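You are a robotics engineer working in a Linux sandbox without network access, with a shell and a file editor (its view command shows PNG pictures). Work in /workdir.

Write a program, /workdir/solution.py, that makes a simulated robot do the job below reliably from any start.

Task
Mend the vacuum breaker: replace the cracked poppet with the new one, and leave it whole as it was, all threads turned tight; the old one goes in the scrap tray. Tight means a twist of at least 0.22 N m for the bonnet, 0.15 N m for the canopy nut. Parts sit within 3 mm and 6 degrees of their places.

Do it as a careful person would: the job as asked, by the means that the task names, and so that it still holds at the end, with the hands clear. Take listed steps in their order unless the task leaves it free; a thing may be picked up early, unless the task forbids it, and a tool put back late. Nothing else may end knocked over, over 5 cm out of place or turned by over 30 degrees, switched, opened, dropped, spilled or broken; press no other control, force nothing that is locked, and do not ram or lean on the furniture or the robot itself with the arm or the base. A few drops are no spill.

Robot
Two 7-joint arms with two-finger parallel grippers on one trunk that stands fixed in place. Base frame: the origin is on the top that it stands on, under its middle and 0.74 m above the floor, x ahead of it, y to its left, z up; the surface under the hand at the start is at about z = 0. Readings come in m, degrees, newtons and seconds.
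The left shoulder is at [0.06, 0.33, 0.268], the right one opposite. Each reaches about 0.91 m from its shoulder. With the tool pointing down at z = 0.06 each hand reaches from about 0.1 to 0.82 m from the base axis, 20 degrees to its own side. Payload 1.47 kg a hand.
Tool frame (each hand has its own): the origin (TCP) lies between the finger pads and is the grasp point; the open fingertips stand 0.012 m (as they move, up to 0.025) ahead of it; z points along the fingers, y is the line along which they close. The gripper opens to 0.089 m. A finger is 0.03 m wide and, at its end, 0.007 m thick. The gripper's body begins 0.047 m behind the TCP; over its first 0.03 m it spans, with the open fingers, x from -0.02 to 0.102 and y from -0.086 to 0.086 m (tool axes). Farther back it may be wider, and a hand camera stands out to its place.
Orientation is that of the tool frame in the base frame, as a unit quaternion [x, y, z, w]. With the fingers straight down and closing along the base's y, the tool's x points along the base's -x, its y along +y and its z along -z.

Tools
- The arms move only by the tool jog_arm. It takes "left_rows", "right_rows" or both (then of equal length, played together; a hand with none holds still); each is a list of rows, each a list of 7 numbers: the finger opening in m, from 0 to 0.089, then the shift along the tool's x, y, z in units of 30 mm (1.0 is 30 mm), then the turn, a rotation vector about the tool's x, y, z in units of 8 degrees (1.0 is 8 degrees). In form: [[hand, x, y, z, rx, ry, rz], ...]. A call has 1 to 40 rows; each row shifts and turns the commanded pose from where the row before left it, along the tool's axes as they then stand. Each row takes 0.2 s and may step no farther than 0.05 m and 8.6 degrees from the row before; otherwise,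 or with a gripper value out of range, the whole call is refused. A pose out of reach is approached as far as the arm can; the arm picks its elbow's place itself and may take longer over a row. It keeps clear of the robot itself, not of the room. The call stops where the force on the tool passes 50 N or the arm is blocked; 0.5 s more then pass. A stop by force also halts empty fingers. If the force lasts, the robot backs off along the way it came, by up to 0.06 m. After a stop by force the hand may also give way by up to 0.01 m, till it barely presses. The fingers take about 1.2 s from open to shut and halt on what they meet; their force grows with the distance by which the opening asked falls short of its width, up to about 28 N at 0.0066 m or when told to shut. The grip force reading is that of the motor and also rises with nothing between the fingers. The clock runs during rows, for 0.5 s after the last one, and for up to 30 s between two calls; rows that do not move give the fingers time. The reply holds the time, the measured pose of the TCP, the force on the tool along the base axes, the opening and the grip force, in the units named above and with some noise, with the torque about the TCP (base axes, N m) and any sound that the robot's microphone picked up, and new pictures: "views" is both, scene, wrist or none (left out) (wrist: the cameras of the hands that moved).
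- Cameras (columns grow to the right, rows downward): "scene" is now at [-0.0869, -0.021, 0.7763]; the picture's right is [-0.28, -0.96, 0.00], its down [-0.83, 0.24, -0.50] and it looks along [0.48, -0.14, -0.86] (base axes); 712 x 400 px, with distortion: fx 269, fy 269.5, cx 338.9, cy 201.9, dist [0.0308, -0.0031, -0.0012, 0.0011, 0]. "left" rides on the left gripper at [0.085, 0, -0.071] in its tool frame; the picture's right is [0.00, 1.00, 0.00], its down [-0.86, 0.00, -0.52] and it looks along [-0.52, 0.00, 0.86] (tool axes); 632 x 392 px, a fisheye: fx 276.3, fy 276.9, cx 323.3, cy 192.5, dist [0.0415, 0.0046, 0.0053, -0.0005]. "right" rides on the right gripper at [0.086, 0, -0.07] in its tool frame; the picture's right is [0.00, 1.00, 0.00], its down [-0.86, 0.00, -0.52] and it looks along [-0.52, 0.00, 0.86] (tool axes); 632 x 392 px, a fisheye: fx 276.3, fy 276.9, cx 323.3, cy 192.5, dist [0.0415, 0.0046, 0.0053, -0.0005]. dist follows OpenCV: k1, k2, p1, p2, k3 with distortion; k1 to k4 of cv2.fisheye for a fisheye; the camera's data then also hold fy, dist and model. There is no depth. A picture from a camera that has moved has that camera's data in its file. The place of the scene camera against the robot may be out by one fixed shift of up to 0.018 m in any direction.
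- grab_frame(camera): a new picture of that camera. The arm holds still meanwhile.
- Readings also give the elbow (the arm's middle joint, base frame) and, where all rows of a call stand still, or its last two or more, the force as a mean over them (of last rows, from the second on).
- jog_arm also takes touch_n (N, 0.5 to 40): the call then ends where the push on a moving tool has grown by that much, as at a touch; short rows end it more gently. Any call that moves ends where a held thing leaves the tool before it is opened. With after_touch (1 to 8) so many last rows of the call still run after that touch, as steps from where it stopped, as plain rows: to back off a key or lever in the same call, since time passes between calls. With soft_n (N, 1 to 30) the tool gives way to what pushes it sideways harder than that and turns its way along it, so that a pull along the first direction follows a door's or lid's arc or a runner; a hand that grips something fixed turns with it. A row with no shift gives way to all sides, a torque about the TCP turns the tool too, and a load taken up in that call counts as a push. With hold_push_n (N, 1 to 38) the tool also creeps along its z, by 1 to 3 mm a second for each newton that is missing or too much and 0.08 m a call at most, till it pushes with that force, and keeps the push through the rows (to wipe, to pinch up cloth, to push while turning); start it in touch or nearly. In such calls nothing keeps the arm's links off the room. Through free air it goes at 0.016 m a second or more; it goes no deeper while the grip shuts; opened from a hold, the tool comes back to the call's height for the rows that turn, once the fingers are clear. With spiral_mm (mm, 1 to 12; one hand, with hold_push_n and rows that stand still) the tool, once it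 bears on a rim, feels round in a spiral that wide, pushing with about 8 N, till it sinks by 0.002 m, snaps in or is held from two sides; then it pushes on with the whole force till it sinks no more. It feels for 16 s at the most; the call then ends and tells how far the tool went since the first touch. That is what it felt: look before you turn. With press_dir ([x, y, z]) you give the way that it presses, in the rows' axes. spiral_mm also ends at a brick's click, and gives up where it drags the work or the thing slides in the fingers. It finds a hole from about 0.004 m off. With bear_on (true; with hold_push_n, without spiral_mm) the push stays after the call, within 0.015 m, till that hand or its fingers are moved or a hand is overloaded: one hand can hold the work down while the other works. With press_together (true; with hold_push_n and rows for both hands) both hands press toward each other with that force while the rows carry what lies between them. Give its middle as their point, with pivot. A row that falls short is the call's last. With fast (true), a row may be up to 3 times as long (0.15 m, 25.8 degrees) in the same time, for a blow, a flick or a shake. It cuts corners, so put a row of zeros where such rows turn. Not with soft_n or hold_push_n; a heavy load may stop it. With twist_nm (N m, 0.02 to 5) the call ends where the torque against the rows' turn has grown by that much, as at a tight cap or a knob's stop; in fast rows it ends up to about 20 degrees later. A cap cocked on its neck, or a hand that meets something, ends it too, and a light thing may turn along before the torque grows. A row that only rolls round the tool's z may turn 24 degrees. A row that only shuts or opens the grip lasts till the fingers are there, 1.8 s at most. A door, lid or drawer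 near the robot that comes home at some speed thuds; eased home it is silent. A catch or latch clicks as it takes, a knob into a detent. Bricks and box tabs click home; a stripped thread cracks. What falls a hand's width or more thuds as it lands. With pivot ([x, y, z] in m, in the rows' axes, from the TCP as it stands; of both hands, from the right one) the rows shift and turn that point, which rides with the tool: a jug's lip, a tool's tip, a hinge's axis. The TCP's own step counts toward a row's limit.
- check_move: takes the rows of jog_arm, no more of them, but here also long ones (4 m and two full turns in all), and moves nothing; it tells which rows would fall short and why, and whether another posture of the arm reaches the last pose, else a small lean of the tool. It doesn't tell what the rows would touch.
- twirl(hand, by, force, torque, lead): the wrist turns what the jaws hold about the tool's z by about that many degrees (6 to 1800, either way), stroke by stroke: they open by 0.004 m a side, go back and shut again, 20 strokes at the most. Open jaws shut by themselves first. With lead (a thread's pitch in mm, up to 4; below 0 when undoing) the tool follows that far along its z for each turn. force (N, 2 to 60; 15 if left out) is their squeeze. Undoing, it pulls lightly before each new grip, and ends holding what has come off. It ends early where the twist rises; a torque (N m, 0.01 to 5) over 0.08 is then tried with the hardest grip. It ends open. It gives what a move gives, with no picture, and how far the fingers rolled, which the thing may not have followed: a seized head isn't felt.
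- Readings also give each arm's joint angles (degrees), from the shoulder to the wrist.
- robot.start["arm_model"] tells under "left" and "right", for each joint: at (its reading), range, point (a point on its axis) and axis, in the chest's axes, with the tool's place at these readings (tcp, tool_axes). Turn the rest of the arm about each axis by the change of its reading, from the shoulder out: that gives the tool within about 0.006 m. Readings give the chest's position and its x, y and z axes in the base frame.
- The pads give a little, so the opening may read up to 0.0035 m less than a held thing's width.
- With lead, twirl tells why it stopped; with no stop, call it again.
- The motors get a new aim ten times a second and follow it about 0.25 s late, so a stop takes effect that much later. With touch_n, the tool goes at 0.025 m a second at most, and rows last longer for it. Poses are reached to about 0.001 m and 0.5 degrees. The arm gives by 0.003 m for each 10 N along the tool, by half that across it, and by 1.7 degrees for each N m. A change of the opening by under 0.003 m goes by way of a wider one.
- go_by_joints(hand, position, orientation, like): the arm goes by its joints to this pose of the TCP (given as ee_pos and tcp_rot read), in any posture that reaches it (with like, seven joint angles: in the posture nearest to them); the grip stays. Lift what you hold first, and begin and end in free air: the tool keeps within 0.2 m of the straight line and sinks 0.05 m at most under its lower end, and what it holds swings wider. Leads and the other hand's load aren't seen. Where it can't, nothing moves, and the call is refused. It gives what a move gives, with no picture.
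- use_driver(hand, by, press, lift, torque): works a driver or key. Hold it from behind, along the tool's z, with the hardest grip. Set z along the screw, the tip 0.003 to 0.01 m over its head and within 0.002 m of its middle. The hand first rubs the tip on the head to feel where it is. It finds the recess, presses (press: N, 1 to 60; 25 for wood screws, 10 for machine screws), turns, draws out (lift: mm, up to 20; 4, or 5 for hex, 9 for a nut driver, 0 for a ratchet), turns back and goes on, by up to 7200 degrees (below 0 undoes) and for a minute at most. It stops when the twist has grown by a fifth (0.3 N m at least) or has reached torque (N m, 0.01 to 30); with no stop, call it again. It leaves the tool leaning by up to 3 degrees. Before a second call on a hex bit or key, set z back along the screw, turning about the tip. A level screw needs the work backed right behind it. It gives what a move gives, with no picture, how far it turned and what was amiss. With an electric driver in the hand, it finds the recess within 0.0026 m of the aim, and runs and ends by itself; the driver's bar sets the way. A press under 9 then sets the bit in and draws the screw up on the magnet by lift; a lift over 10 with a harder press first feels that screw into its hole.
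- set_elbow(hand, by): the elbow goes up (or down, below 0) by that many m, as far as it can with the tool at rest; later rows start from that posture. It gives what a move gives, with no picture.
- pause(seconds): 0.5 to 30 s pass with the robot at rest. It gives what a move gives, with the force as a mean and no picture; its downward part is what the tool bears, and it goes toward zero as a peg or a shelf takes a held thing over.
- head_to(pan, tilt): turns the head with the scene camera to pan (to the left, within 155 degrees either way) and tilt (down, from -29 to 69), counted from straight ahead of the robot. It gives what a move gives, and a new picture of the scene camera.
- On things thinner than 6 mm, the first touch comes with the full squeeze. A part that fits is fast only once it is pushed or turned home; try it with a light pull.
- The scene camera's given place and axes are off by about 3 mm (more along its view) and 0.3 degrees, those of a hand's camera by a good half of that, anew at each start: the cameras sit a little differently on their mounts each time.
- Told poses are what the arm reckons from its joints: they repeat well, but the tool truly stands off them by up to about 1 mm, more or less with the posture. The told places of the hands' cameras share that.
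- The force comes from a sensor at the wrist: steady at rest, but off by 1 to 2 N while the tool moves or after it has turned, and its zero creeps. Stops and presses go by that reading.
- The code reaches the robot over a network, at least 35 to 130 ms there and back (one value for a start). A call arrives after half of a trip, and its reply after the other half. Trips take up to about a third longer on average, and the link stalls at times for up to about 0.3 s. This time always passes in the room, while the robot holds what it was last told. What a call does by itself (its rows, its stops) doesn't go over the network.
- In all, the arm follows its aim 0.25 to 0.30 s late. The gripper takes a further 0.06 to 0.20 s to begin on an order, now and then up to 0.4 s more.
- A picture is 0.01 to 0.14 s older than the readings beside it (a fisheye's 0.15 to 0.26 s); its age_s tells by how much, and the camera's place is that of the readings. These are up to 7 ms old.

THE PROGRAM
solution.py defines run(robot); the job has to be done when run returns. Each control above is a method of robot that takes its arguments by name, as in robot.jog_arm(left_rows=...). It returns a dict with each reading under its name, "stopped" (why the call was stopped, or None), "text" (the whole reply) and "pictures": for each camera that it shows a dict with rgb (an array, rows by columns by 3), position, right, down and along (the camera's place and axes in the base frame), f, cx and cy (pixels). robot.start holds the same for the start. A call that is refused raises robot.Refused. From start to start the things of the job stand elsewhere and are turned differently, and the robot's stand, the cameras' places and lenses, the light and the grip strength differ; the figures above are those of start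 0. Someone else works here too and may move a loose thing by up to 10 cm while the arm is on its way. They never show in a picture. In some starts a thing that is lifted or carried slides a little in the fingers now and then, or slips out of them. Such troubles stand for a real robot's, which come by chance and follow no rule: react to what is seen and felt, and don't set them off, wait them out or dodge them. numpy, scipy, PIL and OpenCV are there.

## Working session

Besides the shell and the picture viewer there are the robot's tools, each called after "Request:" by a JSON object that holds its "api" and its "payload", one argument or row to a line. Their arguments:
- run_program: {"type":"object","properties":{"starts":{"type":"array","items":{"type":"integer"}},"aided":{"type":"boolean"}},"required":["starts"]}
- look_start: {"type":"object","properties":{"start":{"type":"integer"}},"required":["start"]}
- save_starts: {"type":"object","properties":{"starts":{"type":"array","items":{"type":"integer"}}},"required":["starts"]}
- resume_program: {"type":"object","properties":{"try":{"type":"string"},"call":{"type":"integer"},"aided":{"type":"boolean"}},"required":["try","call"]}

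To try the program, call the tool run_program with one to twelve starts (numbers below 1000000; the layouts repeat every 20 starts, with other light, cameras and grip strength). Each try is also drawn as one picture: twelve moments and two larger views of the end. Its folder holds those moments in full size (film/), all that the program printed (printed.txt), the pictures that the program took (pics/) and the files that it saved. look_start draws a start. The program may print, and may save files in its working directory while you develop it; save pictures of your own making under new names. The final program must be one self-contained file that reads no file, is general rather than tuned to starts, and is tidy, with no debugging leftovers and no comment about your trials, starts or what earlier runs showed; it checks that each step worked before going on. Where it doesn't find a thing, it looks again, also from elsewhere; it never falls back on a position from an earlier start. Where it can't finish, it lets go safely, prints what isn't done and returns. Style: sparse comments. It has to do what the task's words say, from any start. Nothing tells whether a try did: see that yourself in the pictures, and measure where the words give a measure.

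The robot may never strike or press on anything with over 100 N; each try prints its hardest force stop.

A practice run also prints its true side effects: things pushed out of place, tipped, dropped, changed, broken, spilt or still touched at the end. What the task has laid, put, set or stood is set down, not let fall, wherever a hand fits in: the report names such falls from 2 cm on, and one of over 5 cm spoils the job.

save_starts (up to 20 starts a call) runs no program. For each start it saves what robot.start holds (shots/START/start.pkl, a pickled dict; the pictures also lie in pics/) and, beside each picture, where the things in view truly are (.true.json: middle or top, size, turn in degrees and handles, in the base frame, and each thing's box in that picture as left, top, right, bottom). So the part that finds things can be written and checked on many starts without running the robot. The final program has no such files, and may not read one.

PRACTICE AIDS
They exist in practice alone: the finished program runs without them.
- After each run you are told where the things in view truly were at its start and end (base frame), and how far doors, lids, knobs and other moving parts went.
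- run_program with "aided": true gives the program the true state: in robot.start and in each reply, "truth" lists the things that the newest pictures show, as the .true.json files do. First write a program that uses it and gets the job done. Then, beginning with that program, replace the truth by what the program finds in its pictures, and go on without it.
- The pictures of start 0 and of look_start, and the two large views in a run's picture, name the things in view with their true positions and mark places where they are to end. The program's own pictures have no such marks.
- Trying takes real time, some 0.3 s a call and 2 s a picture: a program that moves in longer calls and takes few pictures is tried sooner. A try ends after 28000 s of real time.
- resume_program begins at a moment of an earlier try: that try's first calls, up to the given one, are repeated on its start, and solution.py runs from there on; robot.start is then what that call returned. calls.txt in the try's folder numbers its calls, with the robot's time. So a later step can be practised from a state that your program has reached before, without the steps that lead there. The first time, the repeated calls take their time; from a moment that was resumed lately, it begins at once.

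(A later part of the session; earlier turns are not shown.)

```bash
cd /workdir && cat src/c_fit.py src/d_bench.py
```

```text
def cast(part, eye, targets):
    """Rays from the eye through the targets, in the part's frame: depth, drum and flatness of what each hits."""
    rays = targets - eye
    a, b = np.sum(rays[:, :2] ** 2, 1) + 1e-12, rays[:, :2] @ eye[:2]
    depths, flats = [], []
    for radius, bottom, top, _ in part.drums:
        root = np.sqrt(np.maximum(b * b - a * (eye[:2] @ eye[:2] - radius ** 2), 0))
        near, far = np.sort(np.subtract([[bottom], [top]], eye[2]) / (rays[:, 2] + 1e-12), 0)
        enter, leave = np.maximum(near, (-b - root) / a), np.minimum(far, (-b + root) / a)
        depths.append(np.where(enter < leave, enter, np.inf))
        flats.append(enter == near)
    drum = np.argmin(depths, 0)
    return np.min(depths, 0), drum, np.choose(drum, flats)


def edge_strength(view, points, tangents, blur):
    pixels = view.project(points)
    u, v = unit(view.project(points + 1e-4 * tangents) - pixels).T
    xx, xy, yy = view.sample(view.tensor(blur), pixels).T
    across = xx * v * v - 2 * xy * u * v + yy * u * u
    strength = np.sqrt(np.maximum(2 * across - xx - yy, 0)) * np.hypot(blur, 0.8)
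    return strength / (strength + 0.06)


class Sketch:
    """What a part would look like in one view; it stays valid for poses nearby."""

    def __init__(self, part, pose, view):
        self.view = view
        self.axes = frame(pose.axis)
        eye = (view.origin - pose.foot) @ self.axes
        self.draw_edges(part, eye)
        self.draw_patches(part, eye)
        self.edge_weights *= view.at(view.clear, pose.foot + self.edges)

    def draw_edges(self, part, eye):
        points, tangents, weights = [], [], []
        for radius, height, weight in part.rings:
            ring = circle(radius, height, int(20 + 1200 * radius))
            points += [ring]
            tangents += [np.cross(UP, ring) / radius]
            weights += [weight] * len(ring)
        for radius, bottom, top, _ in part.drums:
            spread = np.arccos(min(radius / (np.hypot(*eye[:2]) + 1e-9), 1))
            for angle in np.arctan2(eye[1], eye[0]) + np.array([-spread, spread]):
                line = lattice([radius * np.cos(angle)], [radius * np.sin(angle)],
                               np.arange(bottom + 0.002, top, 0.004)).reshape(-1, 3)
                points += [line]
                tangents += [np.tile(UP, (len(line), 1))]
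                weights += [min(spread, 1)] * len(line)
        points = np.vstack(points)
        seen = cast(part, eye, points)[0] > 0.997
        self.edges, self.tangents = points[seen] @ self.axes.T, np.vstack(tangents)[seen] @ self.axes.T
        self.edge_weights = np.array(weights, float)[seen]

    def draw_patches(self, part, eye):
        middle = part.height / 2 * UP
        steps = np.linspace(-1.3, 1.3, 26) * np.hypot(part.radius, part.height / 2)
        points = middle + lattice(steps, steps, [0]).reshape(-1, 3) @ frame(unit(eye - middle)).T
        depth, drum, flat = cast(part, eye, points)
        inside = np.isfinite(depth)
        border = ndimage.binary_dilation(inside.reshape(26, 26), iterations=3).ravel() & ~inside
        hits = eye + (points - eye)[inside] * depth[inside, None]
        normals = np.where(flat[inside, None], np.sign(eye - hits) * UP, unit(hits * (1 - UP)))
        self.inside, self.border = hits @ self.axes.T, points[border] @ self.axes.T
        self.weights = 0.2 + np.maximum(normals @ self.axes[2], 0)  # upright sides mirror the mat
        self.tints = np.array([drum[3] for drum in part.drums])[drum[inside]]
        self.main_tint = part.drums[0][3]

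    def colour_match(self, feet):
        """For each place: how well the part's colours fill its shape and end there, and the share in view."""
        view = self.view
        inner, outer = view.project(feet[:, None] + self.inside), view.project(feet[:, None] + self.border)
        shown, around = view.sample(view.clear, inner) * self.weights, view.sample(view.clear, outer)
        fits = sum((self.tints == tint) * view.sample(view.tints[tint], inner) for tint in set(self.tints))
        filled = np.sum(shown * fits, 1) / (shown.sum(1) + 1e-6)
        spilt = np.sum(around * view.sample(view.tints[self.main_tint], outer), 1) / (around.sum(1) + 1e-6)
        return filled * (1 - spilt), shown.sum(1) / self.weights.sum()

    def edge_match(self, foot, blur, turn=np.eye(3)):
        strength = edge_strength(self.view, foot + self.edges @ turn.T, self.tangents @ turn.T, blur)
        return strength @ self.edge_weights / (self.edge_weights.sum() + 5)


def climb(score, size, step=1.5, blurs=(2.4, 0.8)):
    """Maximises score(values, blur) from zero, first on blurred edges and then on sharp ones."""
    values = np.zeros(size)
    for blur in blurs:
        simplex = values + np.vstack([np.zeros(size), np.eye(size)]) * step * blur / 2.4
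        values = minimize(lambda trial: -score(trial, blur), values, method="Nelder-Mead",
                          options={"initial_simplex": simplex, "xatol": 0.04, "fatol": 1e-3}).x
    return values


def calibrate(views, breaker):
    """The breaker's axis and the error of the camera's place, from views all round the whole breaker."""
    sketches = [(Sketch(part, Pose(breaker + part.seat * UP, UP), view), part)
                for view in views for part in (NUT, CANOPY)]

    def score(values, blur):
        axis, shift = breaker + [*values[:2] / 1000, 0], values[2:] / 1000
        return np.mean([sketch.edge_match(axis + part.seat * UP - sketch.view.tool @ shift, blur)
                        for sketch, part in sketches])

    values = climb(score, 5)
    return breaker + [*values[:2] / 1000, 0], values[2:] / 1000


def colour_score(sketches, feet):
    match, shown = np.swapaxes([sketch.colour_match(feet) for sketch in sketches], 0, 1)
    return np.sum(match * shown ** 2, 0) / (np.sum(shown ** 2, 0) + 0.05)


def refine(part, views, pose, shifts=np.eye(3)[:2], turns=(), step=2.0, blurs=(2.4, 0.8)):
    """Fits the part's edges, letting it shift along and turn about the given directions."""
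    moves = np.array([[*shift / 1000, 0, 0, 0] for shift in shifts] + [[0, 0, 0, *turn / 30] for turn in turns])
    sketches = [Sketch(part, pose, view) for view in views]
    weights = np.array([sketch.edge_weights.sum() for sketch in sketches]) + 1e-6
    middle = pose.axis * part.height / 2

    def placed(values):
        move = values @ moves
        turn = cv2.Rodrigues(move[3:])[0]
        return pose.foot + move[:3] + middle - turn @ middle, turn

    def score(values, blur):
        foot, turn = placed(values)
        return np.average([sketch.edge_match(foot, blur, turn) for sketch in sketches], weights=weights)

    values = climb(score, len(moves), step, blurs)
    foot, turn = placed(values)
    pose = Pose(foot, turn @ pose.axis)
    colour, edge = colour_score([Sketch(part, pose, view) for view in views], foot[None])[0], score(values, 0.8)
    return Find(edge * (colour + 0.15), pose, colour, edge)


def scan(part, views, feet, axis=UP, count=3):
    """The best few of the places by colour, as (score, pose)."""
    radius, _, top, tint = max(part.drums)
    core = circle(0.65 * radius, top, 8) @ frame(axis).T
    hints = [view.at(view.tints[tint] * view.clear, feet[:, None] + core).mean(1) for view in views]
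    feet = feet[np.max(hints, 0) > 0.25]
    scores = np.zeros(len(feet))
    tiles = np.floor((feet - feet.min(0, initial=9))[:, :2] / 0.05) @ [1, 1000]
    for tile in np.unique(tiles):
        here = tiles == tile
        pose = Pose(feet[here].mean(0), axis)
        scores[here] = colour_score([Sketch(part, pose, view) for view in views], feet[here])
    best = []
    while len(best) < count and scores.max(initial=0) > 0.1:
        foot = feet[scores.argmax()]
        best.append((scores.max(), Pose(foot, axis)))
        scores[np.linalg.norm(feet - foot, axis=1) < 0.6 * part.radius] = 0
    return best


def upright_fits(part, views, feet, count=3):
    return [refine(part, views, pose) for _, pose in scan(part, views, feet, UP, count)]


def fallen_fits(part, views, spot):
    """Fits of the part lying near the spot in any of its ways."""
    guesses = []
    for angle in part.leans:
        for heading in range(0, 360 if angle < 180 else 1, 20):
            axis = Rotation.from_euler("yz", [angle, heading], degrees=True).apply(UP)
            points = surface(part, Pose(np.zeros(3), axis))
            foot = spot - points.mean(0) * FLAT - points[:, 2].min() * UP
            guesses += scan(part, views, disc(foot, 0.024, 0.004), axis, 1)
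    guesses.sort(key=lambda guess: -guess[0])
    return [refine(part, views, pose, turns=[UP]) for _, pose in guesses[:6]]


def fit_held(part, view, pose):
    """Between the pads a part can only slide and tip in their plane."""
    sideways, across, along = view.tool.T
    sketch = Sketch(part, pose, view)
    feet = [pose.foot + x * sideways + z * along
            for x in np.arange(-0.01, 0.0101, 0.001) for z in np.arange(-0.009, 0.0141, 0.001)]
    foot = max(feet, key=lambda trial: sketch.edge_match(trial, 0.8))
    slid = refine(part, [view], pose._replace(foot=foot), [sideways, along], [across], 1.5, [0.8])
    steady = refine(part, [view], pose, [sideways], (), 1.5, [0.8])
    same = np.linalg.norm(slid.pose.foot - steady.pose.foot) < 0.0022 and slid.pose.axis @ pose.axis > 0.999
    return steady if same or steady.edge > slid.edge else slid


def fit_on_axis(part, view, pose):
    """The part's height on the breaker's axis."""
    sketch = Sketch(part, pose, view)
    foot = max(pose.foot + np.arange(-0.004, 0.02, 0.001)[:, None] * UP, key=lambda trial: sketch.edge_match(trial, 0.8))
    return refine(part, [view], pose._replace(foot=foot), [UP], (), 1.5, [0.8])


class Bench:
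    """A chart of the bench top: a cell is free where the mat shows in enough pictures."""

    CELL = 0.005
    CORNER = np.array([-0.15, -0.7])

    def __init__(self):
        self.cells = lattice(np.arange(self.CORNER[0], 0.8, self.CELL),
                             np.arange(self.CORNER[1], 0.6, self.CELL), [0])[:, :, 0]
        self.heights = np.zeros(self.cells.shape[:2], np.float32)

    def chart(self, views, known):
        """Leaves out the known things. The wider a covered patch, the taller it is taken to be."""
        votes = 0
        for view in views:
            mat = view.tints["mat"] - 0.4
            for points in known:
                view.paint(mat, points, 0.05)
            votes = votes + view.at(mat * view.clear, self.cells)
        covered = ndimage.binary_opening(votes <= 0, border_value=1)
        depth = self.distance(~covered)
        broad, wide = (self.distance(depth > size) < size for size in (0.035, 0.075))
        steep = np.minimum(0.02 + 2.7 * self.distance(~wide), 0.27)
        self.heights = np.select([wide, broad, covered], [steep, 0.1, 0.055]).astype(np.float32)

    def around(self, point, radius):
        return apart(self.cells, point) <= radius

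    def index(self, points):
        index = np.rint((points[..., :2] - self.CORNER) / self.CELL).astype(int)
        return tuple(np.moveaxis(np.clip(index, 0, np.array(self.heights.shape) - 1), -1, 0))

    def distance(self, marked):
        if not marked.any():
            return np.full(marked.shape, np.inf)
        return ndimage.distance_transform_edt(~marked) * self.CELL

    def widen(self, heights, margin):
        steps = np.arange(-round(margin / self.CELL), round(margin / self.CELL) + 1) * self.CELL
        return cv2.dilate(heights, (np.hypot(*np.meshgrid(steps, steps)) < margin + 0.002).astype(np.uint8))

    def find_tray(self, views):
        rim = self.cells + 0.9 * TRAY_TOP * UP
        shown = sum(view.at(view.clear, rim) for view in views)
        red = sum(view.at(view.tints["red"] * view.clear, rim) for view in views)
        steps = np.arange(-18, 19) * self.CELL
        best = (0.45, None)
        for yaw in range(0, 180, 10):
            depth = tray_depth(Tray(0, yaw), lattice(steps, steps, [0])[:, :, 0])
            inner, outer = (np.float32(np.abs(depth - middle) < 0.008) for middle in (0.008, -0.012))
            filled, spilt = (cv2.filter2D(red, -1, zone) / (cv2.filter2D(shown, -1, zone) + 15) for zone in (inner, outer))
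            scores = filled - spilt
            if scores.max() > best[0]:
                best = (scores.max(), Tray(self.best(scores), yaw))
        return best[1]

    def best(self, scores):
        return self.cells[np.unravel_index(scores.argmax(), scores.shape)]
```

```bash
cd /workdir && cat src/e_arm.py
```

```text
def raised(aim, height):
    return aim._replace(position=aim.position + height * UP)


def forward_kinematics(start, hand, angles):
    model = start["arm_model"][hand]
    position, axes = np.array(model["tcp"], float), np.array(model["tool_axes"], float)
    for angle, at, point, axis in reversed(list(zip(angles, model["at"], model["point"], model["axis"]))):
        turn = Rotation.from_rotvec(np.radians(angle - at) * np.array(axis))
        position, axes = turn.apply(position - point) + point, turn.apply(axes)
    chest = np.array(start["chest axes"])
    return start["chest position"] + position @ chest, Rotation.from_matrix((axes @ chest).T)


class Arm:
    """The left arm. An aim's roll is about its last joint's angle; its pitch tips the camera side down."""

    def __init__(self, robot):
        self.robot = robot
        self.reading = robot.start
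        self.shoulder = np.add(robot.start["chest position"], robot.start["arm_model"]["left"]["point"][1])
        self.grip = WIDE
        self.ordered = self.position, self.rotation

    @property
    def position(self):
        return np.array(self.reading["left_ee_pos"], float)

    @property
    def rotation(self):
        return Rotation.from_quat(self.reading["left_tcp_rot"])

    @property
    def opening(self):
        return self.reading["left_opening"]

    @property
    def twist(self):
        return self.reading["left_torque"][2]

    @property
    def aim(self):
        position, rotation = self.ordered
        _, across, along = rotation.as_matrix().T
        yaw = np.degrees(np.arctan2(-across[0], across[1]))
        pitch = np.degrees(np.arctan2(along @ np.cross(across, UP), -along[2]))
        return Aim(position, self.roll_for(yaw, position), pitch)

    def roll_for(self, yaw, position):
        x, y, _ = position - self.shoulder
        return wrap(yaw - np.degrees(np.arctan2(y, x)) - 180)

    def rotation_of(self, aim):
        yaw = aim.roll - self.roll_for(0, aim.position)
        return Rotation.from_euler("ZY", [yaw, 180 - aim.pitch], degrees=True)

    def backed(self, aim, distance):
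        return aim._replace(position=aim.position - distance * self.rotation_of(aim).apply(UP))

    def line(self, start, goal, step=0.04):
        length = np.linalg.norm(goal.position - start.position)
        swing = wrap(self.roll_for(0, goal.position) - self.roll_for(0, start.position))
        turn = np.hypot(abs(goal.roll - start.roll - swing) + 0.5 * abs(swing), goal.pitch - start.pitch)
        count = int(max(length / step, turn / 7.8)) + 1
        return [Aim(*(a + (b - a) * (i + 1) / count for a, b in zip(start, goal))) for i in range(count)]

    def rows(self, aims):
        (position, rotation), rows = self.ordered, []
        for aim in aims:
            back, rotation = rotation.inv(), self.rotation_of(aim)
            shift, turn = back.apply(aim.position - position), np.degrees((back * rotation).as_rotvec())
            rows.append([float(value) for value in (self.grip, *shift / 0.03, *turn / 8)])
            position = aim.position
        return rows

    def jog(self, rows, **options):
        """Plays the rows and tells why they were cut short, if they were."""
        for i in range(0, len(rows), 40):
            self.reading = self.robot.jog_arm(left_rows=rows[i:i + 40], **options)
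            self.track(rows[i:i + 40], "hold_push_n" in options)
            if self.reading["stopped"]:
                break
        return self.reading["stopped"]

    def track(self, rows, pressed):
        """Rows count from the ordered pose, which the measured one only scatters around."""
        position, rotation = self.ordered
        for row in np.array(rows):
            position = position + rotation.apply(0.03 * row[1:4])
            rotation = rotation * Rotation.from_rotvec(np.radians(8 * row[4:]))
        stopped = self.reading["stopped"] or ""
        if stopped or pressed:
            position = position * FLAT + self.position * UP
        error = self.position - position
        astray = np.any(np.abs(error) > [0.0025, 0.0025, 0.008]) or (rotation.inv() * self.rotation).magnitude() > 0.06
        if astray or stopped and "row's line" not in stopped:
            position, rotation = self.position, self.rotation
        self.ordered = position, rotation

    def trim(self):
        """In free air, draws the reckoned order a little toward the measured pose."""
        position, rotation = self.ordered
        turn = (rotation.inv() * self.rotation).as_rotvec()
        self.ordered = position + 0.3 * (self.position - position), rotation * Rotation.from_rotvec(0.3 * turn)

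    def rest(self, count=1, **options):
        self.jog([[float(self.grip), 0, 0, 0, 0, 0, 0]] * count, **options)

        if opening != self.grip:
            self.grip = opening
            self.rest()

    def reaches(self, aims):
        sparse = aims[::-1][::len(aims) // 40 + 1][::-1]
        try:
            return "every row is in reach" in self.robot.check_move(left_rows=self.rows(sparse))["text"]
        except self.robot.Refused:
            return False

    def move(self, goal, step=0.04, **options):
        return self.jog(self.rows(self.line(self.aim, goal, step)), **options)

    def miss(self, goal):
        """The distance from the goal, with a degree counted as a millimetre."""
        turn = (self.rotation.inv() * self.rotation_of(goal)).magnitude()
        return max(np.linalg.norm(self.position - goal.position), np.degrees(turn) / 1000)

    def turn(self, angle, pitch=0.0, rate=23, pull=0.0, **options):
        """Rolls about the tool's axis, anticlockwise from above, rising by the pitch for each turn."""
        count = int(abs(angle) / rate) + 1
        grip, step = float(self.grip), float(angle / count)
        rows = [[grip, 0, 0, -pitch * step / 360 / 0.03, 0, 0, -step / 8]] * count
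        if pull:
            rows += [[grip, 0, 0, -share * pull / 0.03, 0, 0, 0] for share in (0, 0.5, 0.5, 0)]
        return self.jog(rows, **options)
```

```bash
cd /workdir && cat src/f_hand.py
```

```text
class Rover:
    """Moves the hand over the charted bench and keeps track of where the parts are."""

    ROLLS = range(-150, 151, 15)
    OVER_PARTS = 0.07

    def __init__(self, robot):
        self.robot = robot
        self.arm = Arm(robot)
        self.bench = Bench()
        self.camera_error = np.zeros(3), np.zeros(3)
        self.breaker = None
        self.tray = None
        self.places = {}
        self.handled = set()
        self.held = None
        self.in_hand = None
        self.stretch = apart(self.bench.cells, self.arm.shoulder)
        self.off_robot = np.min([apart(self.bench.cells, self.arm.shoulder * side)
                                 for side in ([1, 1, 0], [0, 0, 0], [1, -1, 0])], axis=0)

    def on_axis(self, height):
        return Pose(self.breaker + height * UP, UP)

    def mounted(self, part):
        pose = self.places.get(part)
        return pose is not None and apart(pose.foot, self.breaker) < 0.004 and lean(pose.axis) < 10

    def held_pose(self):
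        rotation = self.arm.rotation
        return Pose(self.arm.position + rotation.apply(self.in_hand.foot), rotation.apply(self.in_hand.axis))

    def hold(self, part, pose):
        back = self.arm.rotation.inv()
        self.held = part
        self.in_hand = Pose(back.apply(pose.foot - self.arm.position), back.apply(pose.axis))
        self.in_hand.foot[1] = self.in_hand.axis[1] = 0
        self.places.pop(part, None)

    def grips(self, part):
        return -0.004 < self.arm.opening - part.width < 0.003

    def check_grip(self):
        if self.held and not self.grips(self.held):
            part, self.held = self.held, None
            raise Trouble(f"the {part.name} is not in the fingers")

    def heights(self, without=None):
        heights = self.bench.heights.copy()
        if self.tray and without is not self.tray:
            heights = np.maximum(heights, np.float32(0.03) * (tray_depth(self.tray, self.bench.cells) > -0.004))
        if self.breaker is not None:
            heights[self.bench.around(self.breaker, BODY_RADIUS + 0.001)] = RIM
        for part, pose in self.places.items():
            if part is not without:
                points = surface(part, pose)
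                np.maximum.at(heights, self.bench.index(points), points[:, 2])
        return heights

    def moving_points(self, opening):
        points = hand_points(opening)
        return np.vstack([points, surface(self.held, self.in_hand)]) if self.held else points

    def route(self, goal):
        """A way up, over everything in between and down to the goal."""
        heights = self.bench.widen(np.maximum(self.heights(), self.OVER_PARTS), 0.02)
        points = self.moving_points(self.arm.opening)
        start = self.arm.aim
        aims = [start] + self.arm.line(start, goal, 0.03)
        needs = []
        for aim in aims:
            spread = self.arm.rotation_of(aim).apply(points)
            needs.append(np.max(heights[self.bench.index(aim.position + spread)] - spread[:, 2]) + 0.015)
        needs = np.maximum(ndimage.maximum_filter1d(needs, 3), [aim.position[2] for aim in aims])
        levels = np.minimum(np.maximum.accumulate(needs), np.maximum.accumulate(needs[::-1])[::-1])
        corners = [start] + [raised(aim, level - aim.position[2]) for aim, level in zip(aims, levels)] + [goal]
        return [aim for pair in zip(corners, corners[1:]) for aim in self.arm.line(*pair)]

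    def travel(self, goal):
        stopped = self.arm.jog(self.arm.rows(self.route(goal) + [goal]))
        if stopped:
            self.arm.rest(5)
        self.check_grip()
        if stopped or self.arm.miss(goal) > 0.005:
            raise Trouble(stopped or "the arm fell short")
        self.arm.trim()

    def choose(self, options, opening, approach, without=None):
        """Of (aim, cost) options, the cheapest with room for the hand and a way in from approach(aim)."""
        heights = self.heights(without)
        charts = [self.bench.widen(heights, margin) for margin in (0, 0.005, 0.01, 0.015, 0.025)]
        points = hand_points(opening)
        ranked = []
        for aim, cost in options:
            spread = self.arm.rotation_of(aim).apply(points)
            spread = np.vstack([spread + place for place in np.linspace(aim.position, approach(aim).position, 3)])
            index = self.bench.index(spread)
            tight = sum(np.any(spread[:, 2] < 1.05 * chart[index]) for chart in charts)
            wrist = self.arm.backed(aim, 0.25).position
            if tight < len(charts) and abs(aim.roll) < 160 and np.linalg.norm(wrist - self.arm.shoulder) < 0.73:
                ranked.append((cost + 0.4 * tight ** 2 + abs(aim.roll - self.arm.aim.roll) / 600, aim))
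        for _, aim in sorted(ranked, key=lambda entry: entry[0]):
            if self.arm.reaches(self.route(approach(aim)) + self.arm.line(approach(aim), raised(aim, -0.005))):
                return aim
        return None


class Finder(Rover):
    """Finds the breaker, the tray and the loose parts."""

    def look(self):
        self.arm.rest(views="wrist")
        self.check_grip()
        return View(self.arm.reading).correct(*self.camera_error)

    def breaker_points(self):
        body = [self.breaker + circle(BODY_RADIUS, height, 24) for height in (0.05, RIM)]
        return np.vstack(body + [surface(part, pose) for part, pose in self.places.items() if self.mounted(part)])

    def bench_view(self):
        view = self.look().without(self.breaker_points())
        return view.without(surface(self.held, self.held_pose())) if self.held else view

    def lookouts(self, spots, rolls=(-120, 0, 120)):
        """Goes to views from above each of the spots in turn, as near as is handy."""
        handy = (self.stretch < 0.63) & (self.off_robot > 0.19) & (self.bench.cells[..., 0] <= self.breaker[0])
        for spot in spots:
            place = self.bench.best(np.where(handy, -apart(self.bench.cells, spot), -np.inf)) + 0.22 * UP
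            for roll in rolls[::1 if self.arm.aim.roll < 0 else -1]:
                aim = Aim(place + (0.04 * UP if self.held else 0), roll)
                if self.arm.reaches(self.route(aim)):
                    self.travel(aim)
                    yield

    def rounds(self, first):
        offsets = [(-0.14, -0.05, 0), (0, 0, 0), (0, -0.17, 0), (-0.2, -0.2, 0), (-0.17, 0.17, 0), (0, 0.2, 0)]
        return [first] + [spot for spot in self.breaker + offsets if apart(spot, first) > 0.05]

    def find_breaker(self):
        area = disc(np.array([0.36, -0.05, 0]), 0.4, 0.006)
        views = [self.look()]
        for y, roll in ((-0.1, -90), (-0.1, 90), (0.1, -90), (-0.2, 0), (0.1, 90), (0, 0)):
            finds = upright_fits(WHOLE, views, area, 6)
            if finds and max(finds, key=merit).score > 0.28:
                return max(finds, key=merit).pose.foot
            self.travel(Aim(np.array([0.3, y, 0.32]), roll))
            views.append(self.look())
        raise Trouble("the vacuum breaker was not found")

    def best_find(self, part, views):
        """The part where the views show it best: on the breaker, standing on the bench or fallen over."""
        below = [view.without(self.breaker_points()) for view in views]
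        cells = self.bench.cells[(self.stretch < 0.86) & (self.bench.heights <= 0.1)]
        finds = upright_fits(part, below, cells, 10)
        others = self.heights(part) > 0.035

        def worth(find):
            crowded = others[self.bench.index(find.pose.foot)] and find.pose.foot[2] < 0.05
            return find.score * (0.7 if crowded or not self.bench.heights.any() else 1)

        if part in self.handled:
            for find in sorted(finds, key=lambda find: -worth(find._replace(score=find.colour)))[:4]:
                finds += fallen_fits(part, below, find.pose.foot)
            for height in {part.level(part.thread), part.entry, 0.145 if part is NUT else part.entry}:
                finds += upright_fits(part, views, disc(self.breaker + height * UP, 0.036))
        best = max(finds, key=worth, default=None)
        return best if best and worth(best) > 0.24 else None

    def search(self, part, near):
        self.arm.set_grip(WIDE)
        views = []
        for _ in self.lookouts(self.rounds(near)):
            views = views[-3:] + [self.look()]
            find = len(views) > 1 and self.best_find(part, views)
            if find:
                self.places[part] = find.pose
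                return
        raise Trouble(f"the {part.name} was not found")

    def sight(self, part, radius):
        """Looks for the part near its known place, and forgets that place if it is not there."""
        known = self.places.pop(part)
        view = self.bench_view() if known.foot[2] < 0.05 else self.look()
        turns = [UP] if 30 < lean(known.axis) < 170 else []
        guesses = [known] + [pose for _, pose in scan(part, [view], disc(known.foot, radius), known.axis)]
        find = max((refine(part, [view], pose, turns=turns) for pose in guesses), key=merit)
        if find.score > (0.13 if apart(find.pose.foot, known.foot) < 0.004 else 0.3):
            self.places[part] = find.pose
        return self.places.get(part)

    def search_tray(self, near):
        views = []
        for _ in self.lookouts(self.rounds(near)):
            views = views[-2:] + [self.bench_view()]
            tray = self.bench.find_tray(views)
            if tray:
                return tray
        raise Trouble("the scrap tray was not found")

    def tray_stayed(self):
        before = self.tray
        self.tray = self.bench.find_tray([self.bench_view()]) or self.search_tray(before.centre)
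        return apart(self.tray.centre, before.centre) < 0.011

    def spot_is_free(self, spot, radius):
        view, points = self.bench_view(), disc(spot, radius)
        return np.sum(view.at((1 - view.tints["mat"]) * view.clear, points)) < 0.15 * len(points)

    def inspect_held(self):
        find = fit_held(self.held, self.look(), self.held_pose())
        if find.edge > 0.25:
            self.hold(self.held, find.pose)


class Handler(Finder):
    """Picks loose parts up and sets them down."""

    def aim_with(self, point, spot, roll, pitch):
        """The aim that brings a point of the tool frame to the spot; the roll counts at the spot."""
        position = spot - self.arm.rotation_of(Aim(spot, roll, pitch)).apply(point)
        return Aim(position, self.arm.roll_for(roll - self.arm.roll_for(0, spot), position), pitch)

    def grasp_aim(self, part, pose, roll, pitch):
        """Puts the lowest stretch of the pads on the drum to be gripped."""
        _, bottom, top, _ = part.drums[1]
        spot = pose.foot + pose.axis * (max(part.hold, bottom) + top) / 2
        pad = np.array([0, 0, fingertip(part.width)])
        slope = abs(np.sin(np.radians(pitch)))
        if lean(pose.axis) < 30:
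            pad[0] = 0.011 * np.clip(pitch / 30, -1, 1)
            spot[2] = pose.foot[2] + part.hold + (0.015 - abs(pad[0])) * slope
        else:
            pad[2] -= np.clip(spot[2] - 0.002 - 0.015 * slope, 0, 0.008)
            spot[2] = max(spot[2], 0.002 + 0.015 * slope)
        return self.aim_with(pad, spot, roll, pitch)

    def grasp_options(self, part, pose):
        rolls = self.ROLLS
        if 30 < lean(pose.axis) < 170:
            heading = np.degrees(np.arctan2(pose.axis[1], pose.axis[0]))
            spot = self.grasp_aim(part, pose, 0, 0).position
            rolls = [self.arm.roll_for(heading + half, spot) for half in (0, 180)]
        tall = self.heights(part)
        for roll in rolls:
            for pitch in (0, -15, 15, -30, 30, -45, -60, -70):
                aim = self.grasp_aim(part, pose, roll, pitch)
                rotation = self.arm.rotation_of(aim)
                standing = standing_pitch(rotation.inv().apply(pose.axis))
                cost = (abs(standing) > 5) * 2 + abs(pitch) / 15 + abs(standing - np.clip(standing, *PITCHES)) / 4
                ray = np.linspace(pose.foot, self.approach(aim).position + rotation.apply(CAMERA), 20)[3:]
                yield aim, cost + 3 * np.any(ray[:, 2] < tall[self.bench.index(ray)] - 0.01)

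    def approach(self, aim):
        """From where the fingers go in, along their own line."""
        rise = max(self.OVER_PARTS + 0.04 - aim.position[2], 0.04 if aim.position[2] < 0.1 else 0.065)
        return self.arm.backed(aim, min(rise / np.cos(np.radians(aim.pitch)), 0.1))

    def seize(self, part, failed):
        """One attempt to take the part from where it was last seen."""
        pose, opening = self.places[part], part.width + 0.02
        options = [(aim, cost + 2 * sum(abs(aim.roll - other.roll) < 40 and apart(aim.position, other.position) < 0.02
                                        for other in failed)) for aim, cost in self.grasp_options(part, pose)]
        self.arm.set_grip(opening)
        grasp = self.choose(options, opening, self.approach, part)
        if grasp is None:
            raise Trouble(f"the hand cannot get at the {part.name}")
        failed.append(grasp)
        self.travel(self.approach(grasp))
        seen = self.sight(part, 0.12)
        if seen is None or apart(seen.foot, pose.foot) > 0.008 or seen.axis @ pose.axis < 0.99:
            return False
        grasp = grasp._replace(position=grasp.position + seen.foot - pose.foot)
        self.arm.move(raised(self.approach(grasp), 0.001))
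        self.arm.move(grasp, 0.005, touch_n=4)
        pose = self.sight(part, 0.012)
        if pose is not None and apart(pose.foot, seen.foot) < 0.005 and self.arm.miss(grasp) < 0.004:
            self.arm.set_grip(0)
            if self.grips(part):
                self.hold(part, pose)
                self.handled.add(part)
                self.arm.move(self.approach(grasp), 0.015)
                self.check_grip()
                return True
            self.arm.set_grip(opening)
            self.places.pop(part)
        self.arm.move(self.approach(grasp), 0.02)
        return False

    def pick(self, part):
        """Takes the part straight from above, after standing it on a better spot if need be."""
        failed = []
        for _ in range(8):
            if part not in self.places:
                self.search(part, self.arm.position)
            if self.mounted(part):
                return
            if self.seize(part, failed):
                if abs(standing_pitch(self.in_hand.axis)) < 5:
                    return
                self.park()
        raise Trouble(f"the {part.name} could not be picked up")

    def upright_at(self, foot, roll):
        return self.aim_with(self.in_hand.foot, foot, roll, np.clip(standing_pitch(self.in_hand.axis), *PITCHES))

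    def over(self, aim):
        return raised(aim, self.OVER_PARTS + 0.015)

    def placing_aim(self, spot, without=None):
        """An aim at which the held part, or else a fingertip, just meets the surface at the spot."""
        aims = [self.upright_at(spot, roll) for roll in self.ROLLS]
        points = aims[0].position + self.arm.rotation_of(aims[0]).apply(self.moving_points(self.held.width))
        rise = spot[2] + 0.001 - points[:, 2].min()
        return self.choose([(raised(aim, rise), 0) for aim in aims], self.held.width + 0.012, self.over, without)

    def lower(self, goal, slow=0.012):
        """Goes down to the goal and a little on, slowly at the end; tells how far above the goal it touched."""
        near = raised(goal, min(slow, self.arm.aim.position[2] - goal.position[2]))
        aims = self.arm.line(self.arm.aim, near, 0.005) + self.arm.line(near, raised(goal, -0.011), 0.002)
        self.arm.jog(self.arm.rows(aims), touch_n=3)
        self.arm.rest()
        self.check_grip()
        return self.arm.position[2] - goal.position[2]

    def set_down(self, aim, floor):
        if self.lower(aim) > 0.009:
            self.arm.move(self.over(aim))
            self.inspect_held()
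            return False
        part, pose = self.held, self.held_pose()
        self.release(Pose(pose.foot * FLAT + floor * UP, UP))
        self.arm.move(self.approach(self.arm.aim), 0.02)
        self.sight(part, 0.03)
        return True

    def release(self, pose, gap=0.012):
        self.arm.set_grip(self.held.width + gap)
        self.places[self.held], self.held = pose, None

    def free_spots(self, part):
        """Roomy spots near the breaker, best first."""
        cells = self.bench.cells
        room = self.bench.distance(self.heights() > 0) - part.radius
        worth = (4 * np.minimum(room, 0.035) + np.minimum(self.off_robot, 0.2)
                 - 3 * np.maximum(self.stretch - 0.62, 0) - 0.3 * apart(cells, self.breaker))
        worth[(room < 0.012) | (self.stretch > 0.67) | (cells[..., 0] > self.breaker[0] + 0.02)] = -np.inf
        for _ in range(15):
            if np.isfinite(worth.max()):
                spot = self.bench.best(worth)
                worth[self.bench.around(spot, 0.045)] = -np.inf
                yield spot

    def park(self):
        """Stands the held part on a free spot of the bench."""
        part = self.held
        for spot in self.free_spots(part):
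            aim = self.placing_aim(spot)
            if aim:
                self.travel(self.over(aim))
                if self.spot_is_free(spot, part.radius + 0.008) and self.set_down(aim, 0):
                    return
        raise Trouble(f"there is no free spot for the {part.name}")

    def scrap(self):
        """Stands the held part in the tray."""
        for _ in range(5):
            aim = self.placing_aim(self.tray.centre + TRAY_FLOOR * UP, self.tray)
            if aim is None:
                break
            self.travel(self.over(aim))
            if self.tray_stayed() and self.set_down(aim, TRAY_FLOOR):
                return
        raise Trouble(f"the {self.held.name} could not be set into the tray")
```

```bash
cd /workdir && cat src/g_job.py w_log.py
```

```text
class Repair(Handler):
    """The steps of the job."""

    SWING = 150

    def clear_right_arm(self):
        wrist = float(np.clip(self.robot.start["right_joint angles"][6], -120, 120))
        for base, elbow in ((30, 35), (20, 45), (35, 50)):
            angles = [base, 0, 0, elbow, 0, 100, wrist]
            position, rotation = forward_kinematics(self.robot.start, "right", angles)
            try:
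                self.robot.go_by_joints(hand="right", position=position.tolist(),
                                        orientation=rotation.as_quat().tolist(), like=angles)
                return
            except self.robot.Refused:
                continue

    def circle_breaker(self):
        views = []
        for roll, height in ((-135, 0.26), (-45, 0.26), (45, 0.26), (135, 0.26), (120, 0.21), (0, 0.21), (-120, 0.21)):
            if views:
                self.arm.turn(roll - self.arm.aim.roll)
            if self.arm.miss(Aim(self.breaker + height * UP, roll)) > 0.005:
                self.travel(Aim(self.breaker + height * UP, roll))
            views.append(self.look())
        return views

    def feel_axis(self):
        """Shutting on the nut draws the hand onto the axis along the line of the fingers."""
        lines, offsets = [], []
        for roll in (-20, -80, -140):
            self.grip_mounted(NUT, roll, NUT.seat)
            self.arm.rest(2)
            lines.append(self.arm.rotation.apply([0, 1, 0])[:2])
            offsets.append(lines[-1] @ (self.arm.position - self.breaker)[:2])
        return np.append(np.linalg.lstsq(lines, offsets, rcond=None)[0], 0)

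    def survey(self):
        self.clear_right_arm()
        self.breaker = self.find_breaker()
        views = self.circle_breaker()
        rough = max(upright_fits(WHOLE, views, disc(self.breaker, 0.02)), key=merit, default=None)
        if rough is None or rough.score < 0.2:
            raise Trouble("the vacuum breaker does not look as expected")
        self.breaker, on_hand = calibrate(views, rough.pose.foot)
        self.places = {part: self.on_axis(part.seat) for part in (OLD, BONNET, CANOPY, NUT)}
        front = self.breaker - [0.14, 0, 0]
        for spot, rolls in ((front + [0, 0.1, 0], [-90]), (front - [0, 0.07, 0], [0, 100])):
            views += [self.look() for _ in self.lookouts([spot], rolls)]
        self.camera_error = on_hand, np.zeros(3)
        views = [view.correct(*self.camera_error) for view in views]
        far = views[:4] + views[7:]
        self.tray = self.bench.find_tray([view.without(self.breaker_points()) for view in far])
        self.tray = self.tray or self.search_tray(front)
        find = self.best_find(NEW, far)
        if find:
            self.places[NEW] = find.pose
        else:
            self.search(NEW, front)
        self.bench.chart(views, [self.breaker_points(), tray_corners(self.tray), surface(NEW, self.places[NEW])])
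        in_room = self.feel_axis()
        self.breaker, self.camera_error = self.breaker + in_room, (on_hand, in_room)

    def axis_aim(self, part, roll, foot):
        return Aim(self.breaker + (foot + part.hold + fingertip(part.width)) * UP, roll)

    def above_mounted(self, part, roll):
        top = max(part.level(part.thread) + part.height, part.entry)
        return self.axis_aim(part, roll, top + 0.016 - part.hold)

    def grip_mounted(self, part, roll, foot):
        """Takes a new grip on a part that sits on the breaker; returns the twist read with open fingers."""
        grasp = self.axis_aim(part, roll, foot)
        if self.held:
            self.release(self.on_axis(foot))
            self.arm.turn(roll - self.arm.aim.roll)
            self.arm.trim()
            self.arm.move(grasp)
        else:
            self.arm.set_grip(part.width + (0.006 if part in (OLD, NEW) else 0.014))
            self.travel(self.above_mounted(part, roll))
            self.arm.move(grasp, 0.004, touch_n=4)
        if self.arm.miss(grasp) > 0.005:
            raise Trouble(f"the fingers do not get round the {part.name}")
        idle = self.arm.twist
        self.arm.set_grip(0)
        self.hold(part, self.on_axis(foot))
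        self.check_grip()
        return idle

    def unscrew(self, part, foot):
        """Strokes are sized so that the thread runs out within one, not between two."""
        count = int(np.ceil((part.thread + 120) / (2 * self.SWING)))
        stroke = (part.thread + 120) / count
        undone = (foot - part.seat) / part.pitch * 360
        for _ in range(count + 4):
            self.grip_mounted(part, -stroke / 2, part.level(undone))
            self.arm.turn(stroke, part.pitch, 20 if undone > 100 else 12, pull=0.004)
            self.check_grip()
            undone += stroke
            if self.arm.miss(self.arm.aim) < 0.0018 and undone > part.thread / 2:
                return
        self.release(self.on_axis(part.level(undone)))
        raise Trouble(f"the {part.name} does not come off")

    def take_off(self, part):
        foot = (self.held_pose() if self.held else self.places[part]).foot[2]
        if part.thread:
            self.unscrew(part, foot)
        else:
            self.grip_mounted(part, 0, foot)
        self.handled.add(part)
        clear = raised(self.arm.aim, part.entry + 0.018 - self.held_pose().foot[2])
        self.arm.move(clear, 0.005, touch_n=8)
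        self.check_grip()
        if self.arm.miss(clear) > 0.005:
            self.release(self.held_pose())
            raise Trouble(f"the {part.name} sticks")
        self.inspect_held()

    def insert(self, part):
        rest = part.level(part.thread)
        self.travel(self.upright_at(self.breaker + (part.entry + 0.018) * UP, 0))
        self.inspect_held()
        home = self.upright_at(self.breaker + rest * UP, 0)
        depth = part.entry - rest
        self.arm.move(raised(home, depth + 0.008))
        short = self.lower(home, depth + 0.008)
        if short > 0.4 * depth:
            self.arm.rest(3, hold_push_n=4, spiral_mm=3)
            short = self.lower(raised(self.arm.aim, home.position[2] - self.arm.aim.position[2]), depth)
        if short > 0.4 * depth:
            raise Trouble(f"the {part.name} does not go in")

    def tighten(self, part):
        """Goes on in small steps until the twist is there; tells whether it came."""
        idle = self.grip_mounted(part, 60, part.seat)
        twists = []
        while len(twists) < (18 if max(twists, default=0) > 0.14 else 8):
            self.arm.turn(-4)
            twists.append(self.arm.twist - idle)
            if twists[-1] > part.torque:
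                break
        self.check_grip()
        return twists[-1] > 0.75 * part.torque

    def screw(self, part):
        """Tells whether the part came tight after as many turns as its thread has."""
        left = part.thread
        for _ in range(int(part.thread / self.SWING / 2) + 5):
            self.grip_mounted(part, self.SWING, part.level(left))
            push = {"hold_push_n": 3} if left > part.thread - 500 or left < -100 else {}
            rate = 8 if left == part.thread or left < 2 * self.SWING + 100 else 16
            stopped = self.arm.turn(-2 * self.SWING, part.pitch, rate, twist_nm=0.2, **push)
            self.check_grip()
            left -= self.SWING - self.arm.aim.roll
            if stopped and self.tighten(part):
                return left < 300
        return False

    def confirm(self, part):
        find = fit_on_axis(part, self.look(), self.on_axis(part.seat))
        if find.edge < 0.12:
            self.places.pop(part)
            raise Trouble(f"the {part.name} is not in its place")
        if find.pose.foot[2] > part.seat + 0.003:
            self.places[part] = find.pose
            self.take_off(part)
            raise Trouble(f"the {part.name} does not sit home")

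    def remove(self, part):
        if not self.held:
            self.pick(part)
        if self.mounted(part) or part not in self.handled:
            self.take_off(part)
        if part is OLD:
            self.scrap()
            self.check_scrap()
        else:
            self.park()

    def check_scrap(self):
        self.tray_stayed()
        if OLD not in self.places or not self.sight(OLD, 0.12):
            self.search(OLD, self.tray.centre)
        if tray_depth(self.tray, surface(OLD, self.places[OLD])).min() < -0.003:
            raise Trouble(f"the {OLD.name} is not in the tray")

    def install(self, part):
        if not self.held:
            self.pick(part)
        if self.held:
            self.insert(part)
        if part.thread and not self.screw(part):
            self.take_off(part)
            raise Trouble(f"the {part.name} does not run down its thread")
        if self.held:
            self.release(self.on_axis(part.seat), 0.005 if part is NEW else 0.012)
            self.arm.move(self.above_mounted(part, self.arm.aim.roll), 0.015)
        else:
            self.travel(self.above_mounted(part, 0))
        self.confirm(part)

    def recheck_tray(self, part):
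        if part in self.places and tray_depth(self.tray, self.places[part].foot) > 0:
            next(self.lookouts([self.tray.centre]), None)
            self.check_scrap()
        else:
            self.remove(part)

    def withdraw(self, height):
        if not self.held:
            self.arm.set_grip(max(self.arm.grip, min(self.arm.opening + 0.006, WIDE)))
        if self.arm.position[2] < height:
            self.arm.move(raised(self.arm.aim, 0.03), 0.005, touch_n=8)

    def persist(self, step, part):
        for _ in range(4):
            try:
                return step(part)
            except Trouble as trouble:
                print(f"Trying again: {trouble}.")
                self.withdraw(0.22)
        return step(part)

    def leave(self):
        try:
            self.withdraw(0.22)
            if self.held:
                self.park()
            self.travel(raised(self.arm.aim, max(0.28 - self.arm.position[2], 0)))
        except (Trouble, self.robot.Refused) as trouble:
            print(f"The hand could not be drawn back fully: {trouble}.")

    def work(self):
        steps = [(self.remove, part, "take off") for part in (NUT, CANOPY, BONNET)] + [(self.remove, OLD, "scrap")]
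        steps += [(self.install, part, "fit") for part in (NEW, BONNET, CANOPY, NUT)]
        steps += [(self.recheck_tray, OLD, "check on")]
        try:
            self.survey()
            while steps:
                self.persist(*steps[0][:2])
                steps.pop(0)
            print("The vacuum breaker is mended.")
        except (Trouble, self.robot.Refused) as trouble:
            print(f"Stopped: {trouble}. Not done: " + "; ".join(f"{verb} the {part.name}" for _, part, verb in steps))
        self.leave()


def run(robot):
    Repair(robot).work()


# ---------------- development wrapper ----------------
import pickle, sys, traceback, time
from PIL import Image
np.set_printoptions(precision=4, suppress=True, linewidth=200)
NAMES = {'canopy nut': 'nut', 'canopy': 'can', 'bonnet': 'bon', 'cracked poppet': 'old', 'new poppet': 'new', 'scrap tray': 'tray'}
LIMIT = 1100
T0 = time.time()
class Halt(Exception): pass
def log(*a):
    with open('log.txt', 'a') as f: print(*a, file=f)
def stack():
    f = sys._getframe(); out = []; part = None
    while f:
        n = f.f_code.co_name
        if n == 'run': break
        if n not in ('stack', 'call', 'jog', 'work', 'persist', 'remove', 'install', '<genexpr>', '<lambda>', '<listcomp>', 'inner'): out.append(n)
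        p = f.f_locals.get('part')
        if part is None and isinstance(p, Part): part = p
        f = f.f_back
    return out[::-1], part
class Proxy:
    def __init__(s, robot):
        s.robot = robot; s.start = robot.start; s.Refused = robot.Refused; s.n = 0; s.truth = {}; s.job = None; s.checks = 0; s.note(robot.start)
    def note(s, r):
        out = ''
        for t in r.get('truth') or []:
            if t['name'] in NAMES:
                if s.truth.get(t['name']) != t: out += f" {NAMES[t['name']]}:{t['centre']},{t['yaw']:.0f},{t['tilt']}"
                s.truth[t['name']] = t
        return out
    def __getattr__(s, name):
        def call(**kw):
            r = getattr(s.robot, name)(**kw); s.n += 1
            st, part = stack()
            if s.job and s.job.held: part = s.job.held
            if s.n > 1500 or r.get('time_s', 0) > LIMIT or time.time() - T0 > 3000: raise Halt('watchdog')
            if name == 'check_move':
                if 'every row' not in r['text']: log(s.n, '   check', r['text'][:260].replace('\n', ' '))
                return r
            if 'left_ee_pos' in r:
                ex = [l for l in r['text'].split('\n') if not l.startswith(('left', 'right', 'chest', 'head', 'time_s', 'stop'))]
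                log(s.n, r['time_s'], NAMES[part.name] if part else '-', '.'.join(st), r['left_ee_pos'], 'q7', r['left_joint angles'][6], 'F', r.get('left_mean force', r['left_force']), 'Tz', r['left_torque'][2], 'o', r['left_opening'], s.note(r), ('STOP ' + r['stopped'][:150]) if r['stopped'] else '', str(ex)[:300] if ex else '')
            for cam, pic in (r.get('pictures') or {}).items():
                tag = [x for x in st if x not in ('look', 'rest')]
                f = f"v{s.n:03d}_{NAMES[part.name] if part else 'x'}_{'-'.join(tag[-2:])}"
                Image.fromarray(pic['rgb']).save(f + '.png'); j = s.job
                pickle.dump({'pic': {k: v for k, v in pic.items() if k != 'rgb'}, 'truth': r.get('truth'), 'r': {k: v for k, v in r.items() if k != 'pictures'}, 'shift': j.camera_error[0], 'offset': j.camera_error[1], 'breaker': j.breaker,
                             'held': j.held and (j.held.name, tuple(j.in_hand)), 'places': {p.name: tuple(v) for p, v in j.places.items()}}, open(f + '.pkl', 'wb'))
            return r
        return call
_init = Rover.__init__
def init(self, robot):
    _init(self, robot); robot.job = self
Rover.__init__ = init
def traced(owner, name, show):
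    old = getattr(owner, name) if owner else globals()[name]
    def inner(*a, **k):
        t = time.process_time(); out = old(*a, **k); log('   #', name, show(out, *a), 'cpu %.1f' % (time.process_time() - t)); return out
    setattr(owner, name, inner) if owner else globals().__setitem__(name, inner)
def err(part, pose):
    t = PROXY[0].truth.get(part.name)
    if pose is None: return f'{part.name} NONE truth {t and (t["centre"], t["tilt"])}'
    mid = pose.foot + pose.axis * part.height / 2
    return f'{part.name} mid {mid} lean {lean(pose.axis):.0f}' + (f' err {((mid - t["centre"]) * 1e3).round(1)} tilt {t["tilt"]}' if t else '')
def fnd(part, f): return err(part, f.pose if f else None) + (' s%.2f c%.2f e%.2f' % (f.score, f.colour, f.edge) if f else '')
PROXY = []; LAST = []
_refine = refine
def refine(*a, **k):
    f = _refine(*a, **k); LAST.append(f); return f
def top(n=3):
    out = ' '.join('(%.2f c%.2f e%.2f %s l%.0f)' % (f.score, f.colour, f.edge, f.pose.foot.round(3), lean(f.pose.axis)) for f in sorted(LAST, key=merit)[::-1][:n]); LAST.clear(); return out
traced(Finder, 'sight', lambda o, s, p, r: err(p, o) + ' ' + top(1))
traced(Finder, 'best_find', lambda o, s, p, v: fnd(p, o) + ' ' + top(4))
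traced(Finder, 'spot_is_free', lambda o, s, p, r: (o, p))
traced(Bench, 'find_tray', lambda o, *a: (o, PROXY[0].truth.get('scrap tray', {}).get('centre')))
traced(None, 'fit_held', lambda o, p, v, q: fnd(p, o) + f' moved {((o.pose.foot - q.foot) * 1e3).round(1)}' + top(0))
traced(None, 'fit_on_axis', lambda o, p, v, q: fnd(p, o) + top(0))
traced(None, 'calibrate', lambda o, *a: (o, top(1)))
traced(Repair, 'feel_axis', lambda o, s: (o * 1e3, s.breaker + o))
traced(Handler, 'lower', lambda o, *a: round(o * 1e3, 1))
traced(Bench, 'chart', lambda o, s, *a: np.save('heights.npy', s.heights))
_print = print
def print(*a, **k):
    _print(*a, **k)
    if 'file' not in k: log('   !', *a)
_run = run
def run(robot):
    p = Proxy(robot); PROXY.append(p)
    try: _run(p)
    except Exception:
        print(traceback.format_exc()[-400:]); log(traceback.format_exc())
        after(p)
def after(p): pass
```

```bash
cd /workdir && cat src/*.py w_log.py > solution.py && python -c "import solution" && cat tab.txt | head -30
```

```text
== 0 [0.3196, -0.0256, 0.3959] [0.3525, -0.4334, 0.4489] [-16.0, 59.8] [0.0, 0.0002, 0.268] [-0.0869 -0.021   0.7763]
    new poppet [0.144, -0.197, 0.029] [0.045, 0.045, 0.058] 83.0 0 
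    canopy [0.42, -0.173, 0.14] [0.084, 0.084, 0.038] -90.0 0 
    canopy nut [0.42, -0.173, 0.167] [0.03, 0.03, 0.015] -90.0 0 
    scrap [0.307, -0.138, 0.004] [0.104, 0.084] 58.0 None 
    handle flange [0.265, -0.008, 0.019] [0.051, 0.051, 0.038] -90.0 0 
    blue cartridge [0.345, -0.008, 0.025] [0.025, 0.025, 0.05] -90.0 0 
    faucet handle [0.425, -0.008, 0.017] [0.047, 0.047, 0.034] -90.0 0 
    bonnet nut [0.345, 0.067, 0.011] [0.036, 0.036, 0.022] -90.0 0 
    scrap tray [0.307, -0.138, 0.014] [0.11, 0.09, 0.028] 58.0 0 
    seat seal [0.265, 0.067, 0.005] [0.018, 0.018, 0.009] -90.0 0 
    red button [0.425, 0.067, 0.008] [0.021, 0.021, 0.015] -90.0 0 
    spout cap [0.5, 0.062, 0.01] [0.034, 0.034, 0.02] -90.0 0 
    swivel spout [0.285, 0.24, 0.053] [0.04, 0.194, 0.074] 0.0 0 
== 1 [0.4566, 0.0768, 0.3923] [0.3186, -0.2276, 0.3768] [-8.4, 59.4] [-0.0002, 0.0, 0.268] [-0.0844 -0.0111  0.7767]
    new poppet [0.23, -0.234, 0.029] [0.045, 0.045, 0.058] -163.0 0 
    canopy [0.42, -0.073, 0.14] [0.084, 0.084, 0.038] -90.0 0 
    bonnet [0.42, -0.073, 0.139] [0.056, 0.056, 0.068] -90.0 0 
    canopy nut [0.42, -0.073, 0.167] [0.03, 0.03, 0.015] -90.0 0 
    scrap [0.25, -0.053, 0.004] [0.104, 0.084] -175.0 None 
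    faucet handle [0.425, 0.092, 0.017] [0.047, 0.047, 0.034] -90.0 0 
    blue cartridge [0.345, 0.092, 0.025] [0.025, 0.025, 0.05] -90.0 0 
    spout cap [0.5, 0.162, 0.01] [0.034, 0.034, 0.02] -90.0 0 
    red button [0.425, 0.167, 0.008] [0.021, 0.021, 0.015] -90.0 0 
    bonnet nut [0.345, 0.167, 0.011] [0.036, 0.036, 0.022] -90.0 0 
    scrap tray [0.25, -0.053, 0.014] [0.11, 0.09, 0.028] -175.0 0 
    leaflet [0.619, -0.184, 0.133] [0.42, 0.193, 0.265] -84.0 0 
    handle flange [0.265, 0.092, 0.019] [0.051, 0.051, 0.038] -90.0 0 
    seat seal [0.265, 0.167, 0.005] [0.018, 0.018, 0.009] -90.0 0 
== 2 [0.3841, 0.0768, 0.4021] [0.3636, -0.2863, 0.4161] [-17.7, 61.4] [-0.0002, 0.0001, 0.2678] [-0.0897 -0.0223  0.7742]
```

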